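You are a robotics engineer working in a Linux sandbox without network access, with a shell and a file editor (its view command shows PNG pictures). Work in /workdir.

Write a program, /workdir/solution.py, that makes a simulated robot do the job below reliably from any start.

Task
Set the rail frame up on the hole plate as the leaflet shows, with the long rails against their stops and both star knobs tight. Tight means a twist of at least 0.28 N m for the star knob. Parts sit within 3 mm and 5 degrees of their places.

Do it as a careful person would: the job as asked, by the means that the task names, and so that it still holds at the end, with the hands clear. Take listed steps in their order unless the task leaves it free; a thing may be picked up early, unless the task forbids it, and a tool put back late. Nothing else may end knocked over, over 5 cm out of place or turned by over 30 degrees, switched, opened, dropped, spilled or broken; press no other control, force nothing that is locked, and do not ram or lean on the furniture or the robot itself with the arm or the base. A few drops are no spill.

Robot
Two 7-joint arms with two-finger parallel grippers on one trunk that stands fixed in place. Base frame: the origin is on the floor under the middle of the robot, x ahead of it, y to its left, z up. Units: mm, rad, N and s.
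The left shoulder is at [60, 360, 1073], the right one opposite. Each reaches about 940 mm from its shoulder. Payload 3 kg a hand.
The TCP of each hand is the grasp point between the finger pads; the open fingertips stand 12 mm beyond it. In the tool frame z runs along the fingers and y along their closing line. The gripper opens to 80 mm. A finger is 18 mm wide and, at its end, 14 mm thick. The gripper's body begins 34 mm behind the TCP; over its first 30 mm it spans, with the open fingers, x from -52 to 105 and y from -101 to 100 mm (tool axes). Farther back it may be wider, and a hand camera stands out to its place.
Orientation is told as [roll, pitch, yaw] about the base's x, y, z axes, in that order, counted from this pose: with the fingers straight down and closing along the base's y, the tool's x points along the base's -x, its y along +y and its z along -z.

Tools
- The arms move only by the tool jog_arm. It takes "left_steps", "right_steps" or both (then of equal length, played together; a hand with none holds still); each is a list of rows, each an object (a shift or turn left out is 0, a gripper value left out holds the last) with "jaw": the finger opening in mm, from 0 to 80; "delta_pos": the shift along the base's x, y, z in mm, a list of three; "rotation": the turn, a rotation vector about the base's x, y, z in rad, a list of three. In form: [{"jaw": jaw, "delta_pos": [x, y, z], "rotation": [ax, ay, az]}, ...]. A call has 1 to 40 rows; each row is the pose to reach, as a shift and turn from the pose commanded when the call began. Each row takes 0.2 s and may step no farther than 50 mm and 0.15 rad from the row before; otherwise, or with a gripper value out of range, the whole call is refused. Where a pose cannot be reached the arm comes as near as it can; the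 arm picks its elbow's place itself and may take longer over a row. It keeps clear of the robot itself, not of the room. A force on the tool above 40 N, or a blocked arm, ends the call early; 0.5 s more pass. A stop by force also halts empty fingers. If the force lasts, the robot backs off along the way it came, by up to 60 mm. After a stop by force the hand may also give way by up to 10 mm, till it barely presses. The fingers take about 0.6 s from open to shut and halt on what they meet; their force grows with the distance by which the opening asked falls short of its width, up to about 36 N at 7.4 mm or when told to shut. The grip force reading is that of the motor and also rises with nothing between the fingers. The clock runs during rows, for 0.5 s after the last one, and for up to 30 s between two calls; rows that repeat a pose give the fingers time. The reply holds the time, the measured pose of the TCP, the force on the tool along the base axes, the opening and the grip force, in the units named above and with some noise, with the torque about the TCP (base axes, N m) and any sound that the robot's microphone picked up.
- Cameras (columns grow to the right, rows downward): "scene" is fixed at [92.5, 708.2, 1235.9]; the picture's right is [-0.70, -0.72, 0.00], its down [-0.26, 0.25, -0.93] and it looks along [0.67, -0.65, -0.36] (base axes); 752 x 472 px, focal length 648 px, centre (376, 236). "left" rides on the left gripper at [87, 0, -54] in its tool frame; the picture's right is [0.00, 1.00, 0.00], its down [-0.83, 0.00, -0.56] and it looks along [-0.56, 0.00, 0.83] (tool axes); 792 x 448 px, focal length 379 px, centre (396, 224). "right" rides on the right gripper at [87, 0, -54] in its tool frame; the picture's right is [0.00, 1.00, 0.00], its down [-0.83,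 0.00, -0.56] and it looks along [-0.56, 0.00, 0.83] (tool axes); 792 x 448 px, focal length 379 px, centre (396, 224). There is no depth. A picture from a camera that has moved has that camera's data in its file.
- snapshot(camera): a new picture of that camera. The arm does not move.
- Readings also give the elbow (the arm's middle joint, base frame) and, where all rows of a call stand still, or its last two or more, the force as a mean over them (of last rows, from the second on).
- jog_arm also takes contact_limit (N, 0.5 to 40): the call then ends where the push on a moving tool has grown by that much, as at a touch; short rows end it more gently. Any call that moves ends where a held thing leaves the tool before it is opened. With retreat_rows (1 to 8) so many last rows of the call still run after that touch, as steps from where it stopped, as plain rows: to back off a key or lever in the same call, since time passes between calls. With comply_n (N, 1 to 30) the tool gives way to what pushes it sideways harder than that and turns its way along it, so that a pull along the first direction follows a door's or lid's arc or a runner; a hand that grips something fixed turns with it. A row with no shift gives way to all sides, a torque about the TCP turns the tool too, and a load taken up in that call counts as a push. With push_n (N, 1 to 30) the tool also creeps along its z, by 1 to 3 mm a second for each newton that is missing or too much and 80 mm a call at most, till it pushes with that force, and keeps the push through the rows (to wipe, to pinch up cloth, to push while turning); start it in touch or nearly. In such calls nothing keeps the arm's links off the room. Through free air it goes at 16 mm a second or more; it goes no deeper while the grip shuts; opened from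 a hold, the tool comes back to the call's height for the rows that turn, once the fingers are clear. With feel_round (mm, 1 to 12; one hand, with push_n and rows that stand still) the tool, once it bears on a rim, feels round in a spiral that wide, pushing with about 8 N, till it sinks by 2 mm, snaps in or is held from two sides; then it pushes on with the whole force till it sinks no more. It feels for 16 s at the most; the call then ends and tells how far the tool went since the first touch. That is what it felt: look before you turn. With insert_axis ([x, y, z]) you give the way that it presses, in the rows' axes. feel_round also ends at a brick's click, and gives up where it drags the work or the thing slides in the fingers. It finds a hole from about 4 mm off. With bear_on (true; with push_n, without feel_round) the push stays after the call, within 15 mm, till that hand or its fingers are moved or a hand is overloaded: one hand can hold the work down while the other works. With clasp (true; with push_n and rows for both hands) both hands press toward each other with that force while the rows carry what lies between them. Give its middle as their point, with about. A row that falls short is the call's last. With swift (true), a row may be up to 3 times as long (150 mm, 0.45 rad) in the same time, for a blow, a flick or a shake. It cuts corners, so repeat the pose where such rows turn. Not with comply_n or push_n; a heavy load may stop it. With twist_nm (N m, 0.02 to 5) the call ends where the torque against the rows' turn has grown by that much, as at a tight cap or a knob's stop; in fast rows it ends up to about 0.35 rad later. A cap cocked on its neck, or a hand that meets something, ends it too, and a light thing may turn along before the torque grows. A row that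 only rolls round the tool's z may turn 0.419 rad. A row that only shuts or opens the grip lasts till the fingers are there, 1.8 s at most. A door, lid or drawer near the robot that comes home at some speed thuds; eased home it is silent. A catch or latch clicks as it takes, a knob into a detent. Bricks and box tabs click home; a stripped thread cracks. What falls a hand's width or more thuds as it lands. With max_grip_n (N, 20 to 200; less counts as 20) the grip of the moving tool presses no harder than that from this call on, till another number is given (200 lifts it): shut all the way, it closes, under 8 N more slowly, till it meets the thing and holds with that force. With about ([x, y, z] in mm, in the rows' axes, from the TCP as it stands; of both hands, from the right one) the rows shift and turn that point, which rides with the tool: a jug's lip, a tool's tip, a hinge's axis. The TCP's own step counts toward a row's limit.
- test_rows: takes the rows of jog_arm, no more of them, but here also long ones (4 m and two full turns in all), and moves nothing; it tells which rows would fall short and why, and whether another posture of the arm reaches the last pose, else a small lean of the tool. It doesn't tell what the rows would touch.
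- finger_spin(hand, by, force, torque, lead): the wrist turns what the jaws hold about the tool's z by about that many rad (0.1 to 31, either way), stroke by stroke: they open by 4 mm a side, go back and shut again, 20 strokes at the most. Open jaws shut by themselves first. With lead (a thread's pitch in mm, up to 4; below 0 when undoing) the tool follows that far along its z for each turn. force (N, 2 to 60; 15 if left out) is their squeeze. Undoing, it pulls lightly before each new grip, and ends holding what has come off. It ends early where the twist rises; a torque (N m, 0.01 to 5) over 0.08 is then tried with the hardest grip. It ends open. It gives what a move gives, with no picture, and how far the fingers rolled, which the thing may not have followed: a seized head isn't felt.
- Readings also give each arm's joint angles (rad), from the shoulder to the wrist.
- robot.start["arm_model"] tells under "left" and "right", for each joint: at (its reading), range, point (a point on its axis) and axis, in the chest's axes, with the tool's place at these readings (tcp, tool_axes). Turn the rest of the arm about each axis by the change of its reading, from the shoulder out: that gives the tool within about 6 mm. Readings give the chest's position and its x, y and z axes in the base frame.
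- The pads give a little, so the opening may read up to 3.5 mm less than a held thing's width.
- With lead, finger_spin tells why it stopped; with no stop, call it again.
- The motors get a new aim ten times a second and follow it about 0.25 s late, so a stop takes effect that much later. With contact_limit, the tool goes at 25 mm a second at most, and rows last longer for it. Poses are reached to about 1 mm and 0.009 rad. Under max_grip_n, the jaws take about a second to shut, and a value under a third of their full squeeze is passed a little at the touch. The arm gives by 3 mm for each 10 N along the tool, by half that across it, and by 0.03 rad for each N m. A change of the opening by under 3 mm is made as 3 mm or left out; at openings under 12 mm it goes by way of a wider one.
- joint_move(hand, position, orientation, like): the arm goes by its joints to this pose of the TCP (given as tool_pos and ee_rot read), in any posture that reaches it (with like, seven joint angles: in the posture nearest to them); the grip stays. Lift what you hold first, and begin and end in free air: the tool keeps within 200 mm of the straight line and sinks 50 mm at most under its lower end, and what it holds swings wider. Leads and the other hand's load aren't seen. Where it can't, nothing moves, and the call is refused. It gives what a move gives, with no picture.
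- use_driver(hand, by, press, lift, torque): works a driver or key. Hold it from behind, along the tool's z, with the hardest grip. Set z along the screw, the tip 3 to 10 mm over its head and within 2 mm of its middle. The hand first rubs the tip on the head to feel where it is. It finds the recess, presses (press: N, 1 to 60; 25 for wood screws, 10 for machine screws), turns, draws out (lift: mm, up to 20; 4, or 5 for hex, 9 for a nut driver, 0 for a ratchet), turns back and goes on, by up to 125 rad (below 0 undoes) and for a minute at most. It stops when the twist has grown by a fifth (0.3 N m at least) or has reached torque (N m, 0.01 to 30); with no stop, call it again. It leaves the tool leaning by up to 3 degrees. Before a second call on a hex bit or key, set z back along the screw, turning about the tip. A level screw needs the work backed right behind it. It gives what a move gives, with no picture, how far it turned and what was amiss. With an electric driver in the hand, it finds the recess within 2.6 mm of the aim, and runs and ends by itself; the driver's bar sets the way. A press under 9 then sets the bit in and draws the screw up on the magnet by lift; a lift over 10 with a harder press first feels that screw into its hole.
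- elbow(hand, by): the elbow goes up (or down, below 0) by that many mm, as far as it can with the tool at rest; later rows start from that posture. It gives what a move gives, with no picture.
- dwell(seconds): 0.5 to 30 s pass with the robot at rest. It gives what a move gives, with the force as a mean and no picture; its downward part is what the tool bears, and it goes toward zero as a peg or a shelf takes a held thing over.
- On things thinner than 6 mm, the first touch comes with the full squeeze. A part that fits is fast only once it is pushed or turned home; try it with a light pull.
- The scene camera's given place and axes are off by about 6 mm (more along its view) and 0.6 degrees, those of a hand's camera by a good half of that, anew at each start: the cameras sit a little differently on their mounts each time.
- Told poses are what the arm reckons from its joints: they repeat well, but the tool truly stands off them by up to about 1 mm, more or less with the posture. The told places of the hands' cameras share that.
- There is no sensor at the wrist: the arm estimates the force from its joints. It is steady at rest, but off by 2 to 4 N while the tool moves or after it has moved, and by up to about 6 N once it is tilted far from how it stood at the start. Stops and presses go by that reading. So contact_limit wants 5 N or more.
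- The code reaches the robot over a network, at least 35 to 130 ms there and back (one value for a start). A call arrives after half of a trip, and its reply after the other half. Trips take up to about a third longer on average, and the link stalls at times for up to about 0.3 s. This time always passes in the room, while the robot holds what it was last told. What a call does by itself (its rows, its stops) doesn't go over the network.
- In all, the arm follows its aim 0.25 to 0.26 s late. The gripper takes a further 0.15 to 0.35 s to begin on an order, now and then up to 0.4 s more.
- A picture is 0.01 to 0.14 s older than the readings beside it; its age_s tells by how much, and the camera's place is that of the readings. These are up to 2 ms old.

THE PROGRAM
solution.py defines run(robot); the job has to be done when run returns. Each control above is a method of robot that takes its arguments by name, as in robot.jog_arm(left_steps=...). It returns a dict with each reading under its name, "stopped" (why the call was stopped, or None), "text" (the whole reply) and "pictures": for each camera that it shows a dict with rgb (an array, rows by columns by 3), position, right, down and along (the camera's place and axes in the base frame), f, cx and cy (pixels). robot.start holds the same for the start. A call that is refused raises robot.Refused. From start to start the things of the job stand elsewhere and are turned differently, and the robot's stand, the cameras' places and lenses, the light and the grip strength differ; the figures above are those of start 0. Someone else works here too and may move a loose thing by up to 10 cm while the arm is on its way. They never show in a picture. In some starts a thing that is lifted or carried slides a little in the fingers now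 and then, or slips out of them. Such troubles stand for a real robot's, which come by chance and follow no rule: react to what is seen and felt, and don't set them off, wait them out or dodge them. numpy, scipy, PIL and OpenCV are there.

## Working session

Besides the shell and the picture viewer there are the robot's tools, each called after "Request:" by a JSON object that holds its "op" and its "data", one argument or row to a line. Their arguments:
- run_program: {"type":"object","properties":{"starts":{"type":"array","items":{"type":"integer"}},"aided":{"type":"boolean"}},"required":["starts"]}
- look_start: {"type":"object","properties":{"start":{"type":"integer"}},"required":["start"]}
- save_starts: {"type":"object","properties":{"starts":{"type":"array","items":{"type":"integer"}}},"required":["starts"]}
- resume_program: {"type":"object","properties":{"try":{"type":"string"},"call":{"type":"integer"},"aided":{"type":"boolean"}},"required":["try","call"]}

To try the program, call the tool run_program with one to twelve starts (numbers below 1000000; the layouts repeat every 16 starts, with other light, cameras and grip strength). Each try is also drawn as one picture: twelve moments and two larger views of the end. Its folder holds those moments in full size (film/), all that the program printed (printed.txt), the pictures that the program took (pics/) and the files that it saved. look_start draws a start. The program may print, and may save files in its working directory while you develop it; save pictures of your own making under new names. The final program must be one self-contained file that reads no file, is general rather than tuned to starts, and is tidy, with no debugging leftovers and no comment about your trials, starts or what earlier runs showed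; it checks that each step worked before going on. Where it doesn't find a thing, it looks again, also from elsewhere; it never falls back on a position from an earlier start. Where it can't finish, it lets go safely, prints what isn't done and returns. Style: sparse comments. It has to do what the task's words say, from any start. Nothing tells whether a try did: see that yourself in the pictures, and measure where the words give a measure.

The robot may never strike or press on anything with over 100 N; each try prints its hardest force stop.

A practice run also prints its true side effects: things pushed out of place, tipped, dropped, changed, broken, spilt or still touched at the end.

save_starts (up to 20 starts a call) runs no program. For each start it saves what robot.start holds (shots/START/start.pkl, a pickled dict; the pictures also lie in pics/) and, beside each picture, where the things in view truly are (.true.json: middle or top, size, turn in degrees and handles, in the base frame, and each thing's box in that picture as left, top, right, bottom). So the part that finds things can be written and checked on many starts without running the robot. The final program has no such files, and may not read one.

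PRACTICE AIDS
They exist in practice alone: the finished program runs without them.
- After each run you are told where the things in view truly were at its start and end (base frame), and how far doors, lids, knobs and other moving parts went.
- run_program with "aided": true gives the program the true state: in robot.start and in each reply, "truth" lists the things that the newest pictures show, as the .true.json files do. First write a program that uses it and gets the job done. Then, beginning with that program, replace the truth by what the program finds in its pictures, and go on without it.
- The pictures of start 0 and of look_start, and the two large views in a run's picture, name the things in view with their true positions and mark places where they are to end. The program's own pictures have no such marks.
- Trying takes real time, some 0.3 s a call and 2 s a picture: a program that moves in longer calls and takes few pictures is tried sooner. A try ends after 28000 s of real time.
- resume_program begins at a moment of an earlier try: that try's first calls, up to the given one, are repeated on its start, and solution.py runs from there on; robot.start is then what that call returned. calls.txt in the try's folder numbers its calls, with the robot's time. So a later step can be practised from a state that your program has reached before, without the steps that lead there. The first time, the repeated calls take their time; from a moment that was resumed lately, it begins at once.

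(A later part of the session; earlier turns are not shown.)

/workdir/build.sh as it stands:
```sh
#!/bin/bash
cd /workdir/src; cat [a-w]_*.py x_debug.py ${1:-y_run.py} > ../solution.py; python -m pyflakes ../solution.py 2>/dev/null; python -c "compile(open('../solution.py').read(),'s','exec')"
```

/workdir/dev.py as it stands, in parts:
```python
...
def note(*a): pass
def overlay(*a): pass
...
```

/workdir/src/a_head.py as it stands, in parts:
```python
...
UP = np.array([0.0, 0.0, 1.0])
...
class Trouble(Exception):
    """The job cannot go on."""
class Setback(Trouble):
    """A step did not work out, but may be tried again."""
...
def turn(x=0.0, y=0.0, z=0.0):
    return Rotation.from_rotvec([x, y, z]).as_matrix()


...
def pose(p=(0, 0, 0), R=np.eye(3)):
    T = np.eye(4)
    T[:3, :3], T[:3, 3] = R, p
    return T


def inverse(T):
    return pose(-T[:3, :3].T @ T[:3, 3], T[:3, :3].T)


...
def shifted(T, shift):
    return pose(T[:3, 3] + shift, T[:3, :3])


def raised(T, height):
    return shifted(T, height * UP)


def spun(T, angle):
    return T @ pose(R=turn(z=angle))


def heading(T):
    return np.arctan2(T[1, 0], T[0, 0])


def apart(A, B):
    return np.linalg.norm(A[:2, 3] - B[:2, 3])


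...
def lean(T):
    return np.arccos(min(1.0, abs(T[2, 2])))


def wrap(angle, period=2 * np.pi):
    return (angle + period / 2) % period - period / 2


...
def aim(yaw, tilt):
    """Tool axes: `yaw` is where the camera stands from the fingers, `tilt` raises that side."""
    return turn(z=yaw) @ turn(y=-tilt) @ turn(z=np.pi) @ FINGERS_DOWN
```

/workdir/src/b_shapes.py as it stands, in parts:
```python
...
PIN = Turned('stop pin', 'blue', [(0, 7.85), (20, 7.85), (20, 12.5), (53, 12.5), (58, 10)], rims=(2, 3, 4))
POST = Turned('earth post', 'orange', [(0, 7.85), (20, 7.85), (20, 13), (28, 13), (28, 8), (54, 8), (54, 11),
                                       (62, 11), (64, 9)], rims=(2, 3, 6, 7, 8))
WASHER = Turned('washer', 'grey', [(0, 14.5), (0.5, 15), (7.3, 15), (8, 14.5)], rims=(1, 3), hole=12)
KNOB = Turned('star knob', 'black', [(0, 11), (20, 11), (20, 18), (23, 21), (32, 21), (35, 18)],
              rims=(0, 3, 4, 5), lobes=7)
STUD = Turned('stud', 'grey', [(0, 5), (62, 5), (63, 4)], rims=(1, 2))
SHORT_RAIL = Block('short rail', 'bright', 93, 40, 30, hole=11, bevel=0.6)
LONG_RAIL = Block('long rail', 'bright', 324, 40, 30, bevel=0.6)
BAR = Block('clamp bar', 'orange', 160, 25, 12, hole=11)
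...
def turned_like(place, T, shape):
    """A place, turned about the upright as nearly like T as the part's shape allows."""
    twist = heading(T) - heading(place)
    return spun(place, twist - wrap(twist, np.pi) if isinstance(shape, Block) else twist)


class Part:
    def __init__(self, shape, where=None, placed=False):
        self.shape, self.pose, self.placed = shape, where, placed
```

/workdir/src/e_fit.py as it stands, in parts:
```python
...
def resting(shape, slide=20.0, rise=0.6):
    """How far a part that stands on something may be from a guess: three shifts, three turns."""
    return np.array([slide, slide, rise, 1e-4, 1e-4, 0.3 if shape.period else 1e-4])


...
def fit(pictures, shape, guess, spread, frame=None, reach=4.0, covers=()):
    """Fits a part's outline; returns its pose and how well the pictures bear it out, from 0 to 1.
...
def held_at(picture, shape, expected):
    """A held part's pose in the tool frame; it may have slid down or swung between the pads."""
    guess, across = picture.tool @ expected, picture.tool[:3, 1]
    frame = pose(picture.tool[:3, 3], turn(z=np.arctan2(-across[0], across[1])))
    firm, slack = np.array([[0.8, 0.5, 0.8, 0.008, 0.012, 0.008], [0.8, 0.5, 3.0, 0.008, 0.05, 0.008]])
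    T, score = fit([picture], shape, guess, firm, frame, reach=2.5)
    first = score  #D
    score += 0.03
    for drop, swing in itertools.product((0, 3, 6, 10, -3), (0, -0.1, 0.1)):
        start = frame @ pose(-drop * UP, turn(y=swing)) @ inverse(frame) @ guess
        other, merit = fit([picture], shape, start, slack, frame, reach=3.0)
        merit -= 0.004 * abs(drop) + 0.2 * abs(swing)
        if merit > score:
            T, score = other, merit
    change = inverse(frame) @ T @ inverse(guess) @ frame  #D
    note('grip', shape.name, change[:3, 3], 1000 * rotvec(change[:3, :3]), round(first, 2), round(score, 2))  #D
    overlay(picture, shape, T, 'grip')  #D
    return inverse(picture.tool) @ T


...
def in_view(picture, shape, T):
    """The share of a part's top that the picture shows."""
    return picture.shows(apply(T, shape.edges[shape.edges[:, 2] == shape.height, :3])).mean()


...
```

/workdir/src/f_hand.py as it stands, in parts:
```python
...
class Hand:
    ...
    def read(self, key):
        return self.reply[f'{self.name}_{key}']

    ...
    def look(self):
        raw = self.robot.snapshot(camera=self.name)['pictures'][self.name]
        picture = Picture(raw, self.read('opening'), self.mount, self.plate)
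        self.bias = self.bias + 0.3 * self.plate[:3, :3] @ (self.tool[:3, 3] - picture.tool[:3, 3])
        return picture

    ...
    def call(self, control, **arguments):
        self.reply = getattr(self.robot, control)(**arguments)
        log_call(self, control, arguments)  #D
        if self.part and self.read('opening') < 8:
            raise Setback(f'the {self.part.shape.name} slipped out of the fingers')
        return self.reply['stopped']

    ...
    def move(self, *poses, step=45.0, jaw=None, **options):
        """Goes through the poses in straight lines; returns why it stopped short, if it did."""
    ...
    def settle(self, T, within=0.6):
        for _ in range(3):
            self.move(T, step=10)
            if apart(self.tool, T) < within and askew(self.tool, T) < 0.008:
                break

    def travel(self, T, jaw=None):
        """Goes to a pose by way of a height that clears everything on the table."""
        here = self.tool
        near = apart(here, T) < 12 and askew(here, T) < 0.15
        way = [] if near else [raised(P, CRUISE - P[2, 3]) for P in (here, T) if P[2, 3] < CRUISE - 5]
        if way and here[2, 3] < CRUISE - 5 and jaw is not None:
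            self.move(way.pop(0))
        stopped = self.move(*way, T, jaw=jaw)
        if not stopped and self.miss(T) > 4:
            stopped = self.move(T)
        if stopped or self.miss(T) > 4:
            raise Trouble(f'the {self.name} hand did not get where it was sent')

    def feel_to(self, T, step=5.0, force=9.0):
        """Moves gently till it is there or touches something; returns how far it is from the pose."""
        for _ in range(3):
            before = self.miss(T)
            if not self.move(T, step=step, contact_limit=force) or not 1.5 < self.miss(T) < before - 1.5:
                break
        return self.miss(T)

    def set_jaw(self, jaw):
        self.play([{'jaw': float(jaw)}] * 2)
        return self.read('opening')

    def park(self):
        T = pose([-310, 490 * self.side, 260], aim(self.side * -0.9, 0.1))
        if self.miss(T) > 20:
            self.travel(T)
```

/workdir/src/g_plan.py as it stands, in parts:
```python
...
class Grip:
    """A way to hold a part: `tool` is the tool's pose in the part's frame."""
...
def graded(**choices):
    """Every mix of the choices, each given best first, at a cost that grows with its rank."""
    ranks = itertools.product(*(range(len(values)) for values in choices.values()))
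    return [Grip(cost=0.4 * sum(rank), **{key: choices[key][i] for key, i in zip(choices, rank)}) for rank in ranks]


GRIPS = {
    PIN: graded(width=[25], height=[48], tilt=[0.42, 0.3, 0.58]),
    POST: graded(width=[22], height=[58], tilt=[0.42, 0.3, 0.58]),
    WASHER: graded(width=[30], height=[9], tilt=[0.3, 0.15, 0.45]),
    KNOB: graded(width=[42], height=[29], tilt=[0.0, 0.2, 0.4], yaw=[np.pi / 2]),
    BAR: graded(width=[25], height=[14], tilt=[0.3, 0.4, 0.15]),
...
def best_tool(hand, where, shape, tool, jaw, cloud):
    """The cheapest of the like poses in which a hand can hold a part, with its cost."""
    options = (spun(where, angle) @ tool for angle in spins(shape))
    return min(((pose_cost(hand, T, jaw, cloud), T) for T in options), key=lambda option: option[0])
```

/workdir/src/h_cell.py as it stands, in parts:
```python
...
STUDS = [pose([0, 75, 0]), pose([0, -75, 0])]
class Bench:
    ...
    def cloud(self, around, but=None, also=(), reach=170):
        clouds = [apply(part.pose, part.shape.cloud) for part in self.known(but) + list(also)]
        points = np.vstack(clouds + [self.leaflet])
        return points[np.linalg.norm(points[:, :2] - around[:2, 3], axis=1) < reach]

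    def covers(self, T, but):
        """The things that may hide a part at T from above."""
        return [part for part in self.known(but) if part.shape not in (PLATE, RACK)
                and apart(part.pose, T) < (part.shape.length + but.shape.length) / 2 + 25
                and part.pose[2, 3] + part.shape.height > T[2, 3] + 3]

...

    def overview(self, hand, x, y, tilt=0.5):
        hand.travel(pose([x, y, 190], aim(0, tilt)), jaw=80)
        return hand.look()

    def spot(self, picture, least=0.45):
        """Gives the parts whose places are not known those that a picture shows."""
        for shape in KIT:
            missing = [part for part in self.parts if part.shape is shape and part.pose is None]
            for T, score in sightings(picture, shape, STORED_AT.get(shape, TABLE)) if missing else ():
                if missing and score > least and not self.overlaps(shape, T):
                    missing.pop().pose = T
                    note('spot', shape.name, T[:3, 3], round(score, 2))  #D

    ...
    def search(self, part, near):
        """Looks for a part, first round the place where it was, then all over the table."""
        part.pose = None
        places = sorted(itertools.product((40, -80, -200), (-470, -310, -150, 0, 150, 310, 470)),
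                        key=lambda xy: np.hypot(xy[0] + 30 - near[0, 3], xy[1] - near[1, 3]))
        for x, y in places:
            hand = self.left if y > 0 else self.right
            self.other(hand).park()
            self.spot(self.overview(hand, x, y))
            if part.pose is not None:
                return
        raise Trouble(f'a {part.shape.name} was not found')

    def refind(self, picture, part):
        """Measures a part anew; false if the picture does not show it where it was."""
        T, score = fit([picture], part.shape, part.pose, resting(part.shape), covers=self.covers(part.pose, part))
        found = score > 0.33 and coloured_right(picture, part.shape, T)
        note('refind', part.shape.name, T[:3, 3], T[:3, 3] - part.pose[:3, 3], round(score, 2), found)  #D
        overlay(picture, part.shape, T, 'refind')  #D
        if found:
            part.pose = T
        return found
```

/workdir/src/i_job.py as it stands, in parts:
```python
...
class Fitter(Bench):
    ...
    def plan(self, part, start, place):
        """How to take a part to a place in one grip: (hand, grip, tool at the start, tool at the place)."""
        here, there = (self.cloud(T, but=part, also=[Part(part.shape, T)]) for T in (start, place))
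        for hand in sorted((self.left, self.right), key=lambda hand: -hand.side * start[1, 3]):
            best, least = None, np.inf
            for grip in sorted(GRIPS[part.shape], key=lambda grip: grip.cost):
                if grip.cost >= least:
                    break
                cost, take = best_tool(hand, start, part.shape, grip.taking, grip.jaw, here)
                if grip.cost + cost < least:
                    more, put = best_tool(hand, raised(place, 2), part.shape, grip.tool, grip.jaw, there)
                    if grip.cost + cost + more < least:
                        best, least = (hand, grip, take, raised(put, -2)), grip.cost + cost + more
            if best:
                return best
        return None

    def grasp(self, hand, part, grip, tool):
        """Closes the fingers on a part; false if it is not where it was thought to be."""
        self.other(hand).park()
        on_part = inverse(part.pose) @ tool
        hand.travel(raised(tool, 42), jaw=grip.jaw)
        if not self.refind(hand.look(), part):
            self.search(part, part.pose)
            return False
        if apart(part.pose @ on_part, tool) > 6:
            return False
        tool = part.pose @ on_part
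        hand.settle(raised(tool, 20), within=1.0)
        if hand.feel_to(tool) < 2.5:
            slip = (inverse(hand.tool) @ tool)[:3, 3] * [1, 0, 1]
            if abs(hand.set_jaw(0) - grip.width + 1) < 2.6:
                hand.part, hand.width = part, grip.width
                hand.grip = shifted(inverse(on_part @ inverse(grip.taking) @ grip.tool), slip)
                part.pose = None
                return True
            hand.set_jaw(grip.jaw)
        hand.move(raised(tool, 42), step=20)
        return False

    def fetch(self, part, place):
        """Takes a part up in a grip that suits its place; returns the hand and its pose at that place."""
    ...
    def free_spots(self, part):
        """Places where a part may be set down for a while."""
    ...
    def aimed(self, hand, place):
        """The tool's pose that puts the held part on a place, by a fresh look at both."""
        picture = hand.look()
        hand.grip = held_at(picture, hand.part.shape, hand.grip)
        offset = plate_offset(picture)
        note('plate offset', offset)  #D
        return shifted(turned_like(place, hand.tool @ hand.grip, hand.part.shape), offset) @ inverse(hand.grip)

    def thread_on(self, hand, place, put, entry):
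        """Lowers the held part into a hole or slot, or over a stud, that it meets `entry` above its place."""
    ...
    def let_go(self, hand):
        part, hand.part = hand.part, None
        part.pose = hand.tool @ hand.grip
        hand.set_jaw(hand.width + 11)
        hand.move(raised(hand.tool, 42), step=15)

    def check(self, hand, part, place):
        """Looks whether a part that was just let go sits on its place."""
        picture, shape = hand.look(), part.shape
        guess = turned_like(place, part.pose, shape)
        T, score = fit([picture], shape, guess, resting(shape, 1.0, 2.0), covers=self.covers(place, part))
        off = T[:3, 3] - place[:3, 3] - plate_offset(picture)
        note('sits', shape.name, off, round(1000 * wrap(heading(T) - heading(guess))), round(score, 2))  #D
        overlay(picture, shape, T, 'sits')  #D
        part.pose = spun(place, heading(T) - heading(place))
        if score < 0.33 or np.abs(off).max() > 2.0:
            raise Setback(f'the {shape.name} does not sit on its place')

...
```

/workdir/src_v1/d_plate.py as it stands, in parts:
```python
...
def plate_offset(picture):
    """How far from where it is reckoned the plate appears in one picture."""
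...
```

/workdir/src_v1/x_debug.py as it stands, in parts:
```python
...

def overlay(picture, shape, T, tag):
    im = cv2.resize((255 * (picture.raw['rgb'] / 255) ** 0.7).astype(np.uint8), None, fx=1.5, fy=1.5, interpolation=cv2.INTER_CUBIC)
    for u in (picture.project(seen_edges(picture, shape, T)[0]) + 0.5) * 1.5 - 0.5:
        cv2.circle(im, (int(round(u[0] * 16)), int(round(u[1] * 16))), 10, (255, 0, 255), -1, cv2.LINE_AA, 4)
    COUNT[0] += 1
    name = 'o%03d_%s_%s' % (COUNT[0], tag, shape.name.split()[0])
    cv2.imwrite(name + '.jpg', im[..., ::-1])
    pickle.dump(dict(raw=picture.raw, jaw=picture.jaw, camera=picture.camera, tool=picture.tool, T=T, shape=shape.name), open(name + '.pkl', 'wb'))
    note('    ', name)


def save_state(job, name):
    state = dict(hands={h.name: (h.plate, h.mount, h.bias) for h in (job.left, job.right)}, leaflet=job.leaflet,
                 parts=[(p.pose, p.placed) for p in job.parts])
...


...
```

```bash
cd /workdir && python - <<'E'
s=open('src/e_fit.py').read()
old=s[s.index("    score += 0.03\n"):s.index("    change = inverse(frame)")]
new='''    score += 0.03
    for drop, swing in itertools.product((0, 3, 6, 10, -3), (0, -0.08, 0.08, -0.17, 0.17, -0.28, 0.28)):
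        other = frame @ pose(-drop * UP, turn(y=swing)) @ inverse(frame) @ guess
        for reach in (3.0, 1.5):
            other, merit = fit([picture], shape, other, slack, frame, reach)
            if merit < score - 0.15:
                break
        merit -= 0.003 * abs(drop) + 0.1 * abs(swing)
        if merit > score:
            T, score = other, merit
'''
s=s.replace(old,new)
open('src/e_fit.py','w').write(s)

s=open('src/f_hand.py').read()
s=s.replace("raise Trouble(f'the {self.name} hand did not","raise Setback(f'the {self.name} hand did not")
open('src/f_hand.py','w').write(s)

s=open('src/h_cell.py').read()
s=s.replace('''            self.spot(self.overview(hand, x, y))
            if part.pose''','''            picture = self.overview(hand, x, y)
            for other in self.parts:
                if other.pose is not None and not other.placed and in_view(picture, other.shape, other.pose) > 0.95:
                    if not self.refind(picture, other):
                        other.pose = None
            self.spot(picture, first=part)
            if part.pose''')
s=s.replace("def spot(self, picture, least=0.45):","def spot(self, picture, first=None):").replace("score > least and","score > 0.45 and")
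s=s.replace('''part.pose is None]
            for T''','''part.pose is None]
            missing.sort(key=lambda part: part is first)
            for T''')
s=s.replace("        overlay(picture, part.shape, T, 'refind')  #D\n","        if score < 0.6: overlay(picture, part.shape, T, 'refind')  #D\n")
open('src/h_cell.py','w').write(s)

s=open('src/i_job.py').read()
s=s[:s.index("    def check(self, hand, part, place)")]
s=s.replace('''        on_part = inverse(part.pose) @ tool
''','''        before, on_part = part.pose, inverse(part.pose) @ tool
''').replace('''        if not self.refind(hand.look(), part):
            self.search(part, part.pose)
            return False
        if apart(part.pose @ on_part, tool) > 6:
            return False
''','''        if not self.refind(hand.look(), part) or apart(before, part.pose) > 4:
            self.search(part, before)
            return False
''')
s+='''    def measure(self, picture, part, place):
        """How far a part is seen to be off its place: a shift and a turn, endless if it is not seen there."""
        shape, best = part.shape, (None, 0.33)
        guess = turned_like(place, part.pose, shape)
        for angle in np.arange(4) * shape.period / 4 if shape is KNOB else [0]:
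            found = fit([picture], shape, spun(guess, angle), resting(shape, 1.5, 2.0), covers=self.covers(place, part))
            note('sits', shape.name, found[0][:3, 3] - place[:3, 3] - plate_offset(picture), round(1000 * wrap(heading(found[0]) - heading(guess))), round(found[1], 2))  #D
            best = max(best, found, key=lambda option: option[1])
        overlay(picture, shape, guess if best[0] is None else best[0], 'sits')  #D
        if best[0] is None:
            return np.full(3, np.inf), np.inf
        twist = wrap(heading(best[0]) - heading(guess))
        part.pose = spun(guess, twist)
        return best[0][:3, 3] - place[:3, 3] - plate_offset(picture), twist * isinstance(shape, Block)

    def sits(self, picture, part, place):
        shift, twist = self.measure(picture, part, place)
        return np.abs(shift).max() < 2.2 and abs(twist) < 0.07

    def check(self, hand, part, place):
        """Makes sure, by a second look from elsewhere if need be, that a part sits on its place."""
        if not self.sits(hand.look(), part, place):
            if not self.sits(self.overview(hand, *place[:2, 3] - [30, 0], height=120), part, place):
                part.pose, part.seen = None, place
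                raise Setback(f'the {part.shape.name} does not sit on its place')

    def bring(self, part, place, entry):
        hand, put = self.fetch(part, place)
        self.thread_on(hand, place, put, entry)
        self.let_go(hand)
        self.check(hand, part, place)

    def put_aside(self, hand):
        """Frees a hand: what it still holds is set down on a free spot, what it lost is noted."""
        part = hand.part
        if hand.read('opening') < 8:
            hand.part, part.seen = None, hand.tool
            return
        for spot in self.free_spots(part):
            around = self.cloud(spot, also=[Part(part.shape, spot)])
            cost, put = best_tool(hand, raised(spot, 3), part.shape, inverse(hand.grip), hand.width + 11, around)
            if cost < np.inf:
                self.thread_on(hand, spot, raised(put, -3), 20 if part.shape in (PIN, POST) else 6)
                self.let_go(hand)
                return
        raise Trouble(f'there is no room to set the {part.shape.name} down')


# ---------------------------------------------------------------- the job

PIN_HOLES = ((100, 125), (-100, -125), (-100, 125), (50, 175), (-50, 175), (100, -125))
RAIL_X, END_STOP, KNOB_SEAT = 67.5, 162.5, 50.0


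def rail_at(x, y, skew=0.0):
    """A long rail's pose on the plate with its left end at (x, y), that end swung away by `skew`."""
    return pose([x, y, 0], turn(z=np.pi / 2 - skew)) @ pose([-LONG_RAIL.length / 2, 0, 0])


class Job(Fitter):
    def steps(self):
        steps = [('finding the parts', self.survey)]
        steps += [(f'stop pin {n}', self.set_peg, PIN, *xy) for n, xy in enumerate(PIN_HOLES, 1)]
        steps += [('earth post', self.set_peg, POST, 0, -175)]
        sides = list(zip(('left', 'right'), STUDS))
        steps += [(f'{side} short rail', self.set_on_stud, SHORT_RAIL, stud) for side, stud in sides]
        steps += [('far long rail', self.lay_far_rail), ('sliding the far long rail home', self.slide_home, RAIL_X),
                  ('near long rail', self.set_near_rail), ('long rails against their stops', self.seat_rails)]
        steps += [(f'{side} clamp bar', self.set_on_stud, BAR, raised(stud, 30)) for side, stud in sides]
        steps += [(f'{side} washer', self.set_on_stud, WASHER, raised(stud, 42)) for side, stud in sides]
        for side, stud in sides:
            steps += [(f'{side} star knob', self.start_knob, stud), (f'tightening the {side} knob', self.tighten, stud)]
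        return steps + [('the last check', self.inspect)]

    def persist(self, step, *arguments):
        for _ in range(5):
            try:
                for hand in (self.left, self.right):
                    if hand.part:
                        self.put_aside(hand)
                return step(*arguments)
            except Setback as setback:
                print(f'Setback: {setback}.')
                note('SETBACK', setback)  #D
        raise Trouble('it failed five times')

    def loose(self, shape, key=lambda T: T[0, 3]):
        parts = [part for part in self.parts if part.shape is shape and not part.placed]
        for part in parts:
            if part.pose is None and part.seen is not None:
                self.search(part, part.seen)
                return part
        if all(part.pose is None for part in parts):
            self.search(parts[0], np.eye(4))
        return min((part for part in parts if part.pose is not None), key=lambda part: key(part.pose))

    def placed(self, shape, near):
        return min((part for part in self.parts if part.shape is shape and part.placed),
                   key=lambda part: apart(part.pose, near))

    def set_peg(self, shape, x, y):
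        part = self.loose(shape)
        self.bring(part, pose([x, y, -20]), 20)
        part.placed = True

    def set_on_stud(self, shape, place):
        part = self.loose(shape)
        self.bring(part, place, STUD.height - place[2, 3])
        part.placed = True

    def lay_far_rail(self):
        """The far slot's middle is out of reach, so the rail is laid into the slot's right end."""
        part = self.loose(LONG_RAIL, key=lambda T: T[1, 3])
        self.bring(part, rail_at(75.9, 8, 0.067), 38)
        part.placed = True

    def slide_home(self, x):
        """Takes a long rail by its right end, steers it past short rail and pin, and pushes it to the end pin."""
        hand, part, grip = self.right, self.placed(LONG_RAIL, rail_at(x, 80)), Grip(40, 28, 0.46, along=-151)
        part.pose = turned_like(part.pose, rail_at(0, 0), LONG_RAIL)
        end = part.pose[1, 3] + LONG_RAIL.length / 2
        if not self.grasp(hand, part, grip, part.pose @ grip.tool):
            raise Setback('the long rail could not be gripped at its end')
        for out, y, skew in ((3.5, 70, 0.02), (-1.0, 105, -0.002), (-0.5, 156, 0)):
            if y > end:
                way = rail_at(x + np.sign(x) * out, y, np.sign(x) * skew)
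                note('left over', hand.feel_to(raised(way, 0.6) @ inverse(hand.grip)))
        self.push_home(hand)

    def set_near_rail(self):
        part, place = self.loose(LONG_RAIL), rail_at(-RAIL_X - 0.6, END_STOP - 15)
        hand, put = self.fetch(part, place)
        self.thread_on(hand, place, put, 38)
        hand.move(shifted(hand.tool, [0.3, 8, 0.6]), step=4)
        self.push_home(hand)
        part.placed = True

    def push_home(self, hand):
        hand.move(shifted(hand.tool, [0, 18, 0]), step=1.0, contact_limit=8)
        note('end at', (hand.tool @ hand.grip)[:3, 3])  #D
        self.let_go(hand)

    def seat_rails(self):
        """Opens the fingers between the long rails, which sets both against their side pins, and checks them."""
        hand, tool = self.right, pose([0, -25, 26], aim(-np.pi / 2, 0))
        self.left.park()
        hand.travel(raised(tool, 25), jaw=50)
        if hand.feel_to(tool) < 3:
            hand.set_jaw(70)
            hand.set_jaw(50)
        picture = self.overview(hand, -30, 0, height=150)
        for x in (RAIL_X, -RAIL_X):
            place = rail_at(x, END_STOP)
            shift, twist = self.measure(picture, self.placed(LONG_RAIL, place), place)
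            if np.abs(shift[:2]).max() > 1.2 or abs(twist) > 0.01:
                self.slide_home(x)
                raise Setback('a long rail was not against its stops')

    def start_knob(self, stud):
        part, place = self.loose(KNOB), raised(stud, STUD.height)
        hand, put = self.fetch(part, place)
        hand.travel(raised(put, 12))
        tool = self.aimed(hand, place)
        if lean(tool) > 0.05:
            raise Setback('the star knob is cocked in the fingers')
        hand.settle(raised(tool, 3))
        hand.move(raised(tool, -7), step=1, contact_limit=6)
        note('knob base', (hand.tool @ hand.grip)[:3, 3])  #D
        hand.part, part.pose, part.placed = None, hand.tool @ hand.grip, True

    def tighten(self, stud):
        hand, part = self.left if stud[1, 3] > 0 else self.right, self.placed(KNOB, stud)
        for _ in range(6):
            if hand.call('finger_spin', hand=hand.name, by=31, force=20, torque=0.6, lead=1.5):
                break
        hand.move(raised(hand.tool, 42), step=15)
        self.check(hand, part, raised(stud, KNOB_SEAT))

    def inspect(self):
        for hand, y in ((self.left, 90), (self.right, -90)):
            self.other(hand).park()
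            picture = self.overview(hand, -30, y, height=170)
            for part in self.parts:
                if part.placed and hand.side * part.pose[1, 3] > -5:
                    self.sits(picture, part, part.pose)
            hand.park()
'''
open('src/i_job.py','w').write(s)
s=open('src/h_cell.py').read()
s=s.replace('''tilt=0.5):
        hand.travel(pose([x, y, 190]''','''tilt=0.5, height=190):
        hand.travel(pose([x, y, height]''')
s=s.replace('''        part.pose = None
        places = sorted''','''        part.pose = part.seen = None
        places = sorted''')
open('src/h_cell.py','w').write(s)
s=open('src/b_shapes.py').read()
s=s.replace("self.shape, self.pose, self.placed = shape, where, placed","self.shape, self.pose, self.placed = shape, where, placed\n        self.seen = None")
open('src/b_shapes.py','w').write(s)
s=open('src/g_plan.py').read()
s=s.replace("KNOB: graded(width=[42], height=[29], tilt=[0.0, 0.2, 0.4], yaw=[np.pi / 2]),","KNOB: graded(width=[41.5], height=[29], tilt=[0.0, 0.2, 0.4], yaw=[np.pi / 2]),")
open('src/g_plan.py','w').write(s)
s=open('src/i_job.py').read()
s=s.replace('''        for hand in sorted((self.left, self.right), key=lambda hand: -hand.side * start[1, 3]):
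            best, least = None, np.inf
            for grip in sorted(GRIPS[part.shape], key=lambda grip: grip.cost):
''','''        spinning = part.shape is KNOB and place[2, 3] > 40
        grips = [grip for grip in GRIPS[part.shape] if not spinning or lean(grip.tool) < 0.01]
        for hand in sorted((self.left, self.right), key=lambda hand: -hand.side * start[1, 3]):
            best, least = None, np.inf
            for grip in sorted(grips, key=lambda grip: grip.cost):
''')
open('src/i_job.py','w').write(s)
E
cat > src/y_run.py <<'E'


def run(robot):
    job = Job(robot)
    steps = job.steps()
    try:
        while steps:
            note('STEP', steps[0][0], round(job.right.reply['clock']), round(job.left.reply['clock']))
            job.persist(*steps[0][1:])
            save_state(job, '%02d' % (len(job.steps()) - len(steps)))
            steps.pop(0)
    except Trouble as e:
        print('TROUBLE', steps[0][0], e)
        job.right.look(); job.left.look(); robot.snapshot(camera='scene')
    print(round(time.process_time()))
E
./build.sh; cat > t_long.py <<'E'
from t_plan import *
for st in range(16):
    b=Job(Rb)
    for h in (b.left,b.right): h.plate=pose([780,-20,768])
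    ps=[p for p in parts(st) if p.shape not in (PIN,POST)]
    b.parts=ps+pins
    out=[]
    for p in ps:
        place={SHORT_RAIL:STUDS[0],BAR:raised(STUDS[0],30),WASHER:raised(STUDS[0],42),KNOB:raised(STUDS[0],63),LONG_RAIL:rail_at(75.9,8,0.067) if p.pose[1,3]<0 else rail_at(-68.1,147)}[p.shape]
        t=time.time()
        pl=b.plan(p,p.pose,place)
        if pl is None: out.append((p.shape.name,p.pose[:2,3],round(time.time()-t,2)))
    print(st,out)
E
python t_long.py
```

```text
0 []
1 [('long rail', array([-158.,  173.]), 0.06), ('short rail', array([  73., -230.]), 0.14)]
2 []
3 []
4 [('short rail', array([ -80., -228.]), 0.35)]
5 []
6 []
7 []
8 []
9 []
10 []
11 []
12 []
13 []
14 []
15 []
```

```bash
cd /workdir && python - <<'E'
s=open('src/x_debug.py').read()
s=s.replace('''def overlay(''','''def log_truth(reply):
    for t in reply.get('truth') or []:
        if isinstance(t, dict) and 'centre' in t:
            note('   TRUTH', t['name'], np.array(t['centre']) - [780, -20, 768], t.get('yaw'), t.get('size'))


def overlay(''')
open('src/x_debug.py','w').write(s)
s=open('src/f_hand.py').read()
s=s.replace('''        raw = self.robot.snapshot(camera=self.name)['pictures'][self.name]
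''','''        raw = self.robot.snapshot(camera=self.name)['pictures'][self.name]
''')
open('src/f_hand.py','w').write(s)
s=open('src/y_run.py').read()
s=s.replace("job.right.look(); job.left.look(); robot.snapshot(camera='scene')","[log_truth(robot.snapshot(camera=c)) for c in ('left','right','scene')]")
open('src/y_run.py','w').write(s)
E
./build.sh
```

```text
(no output)
```

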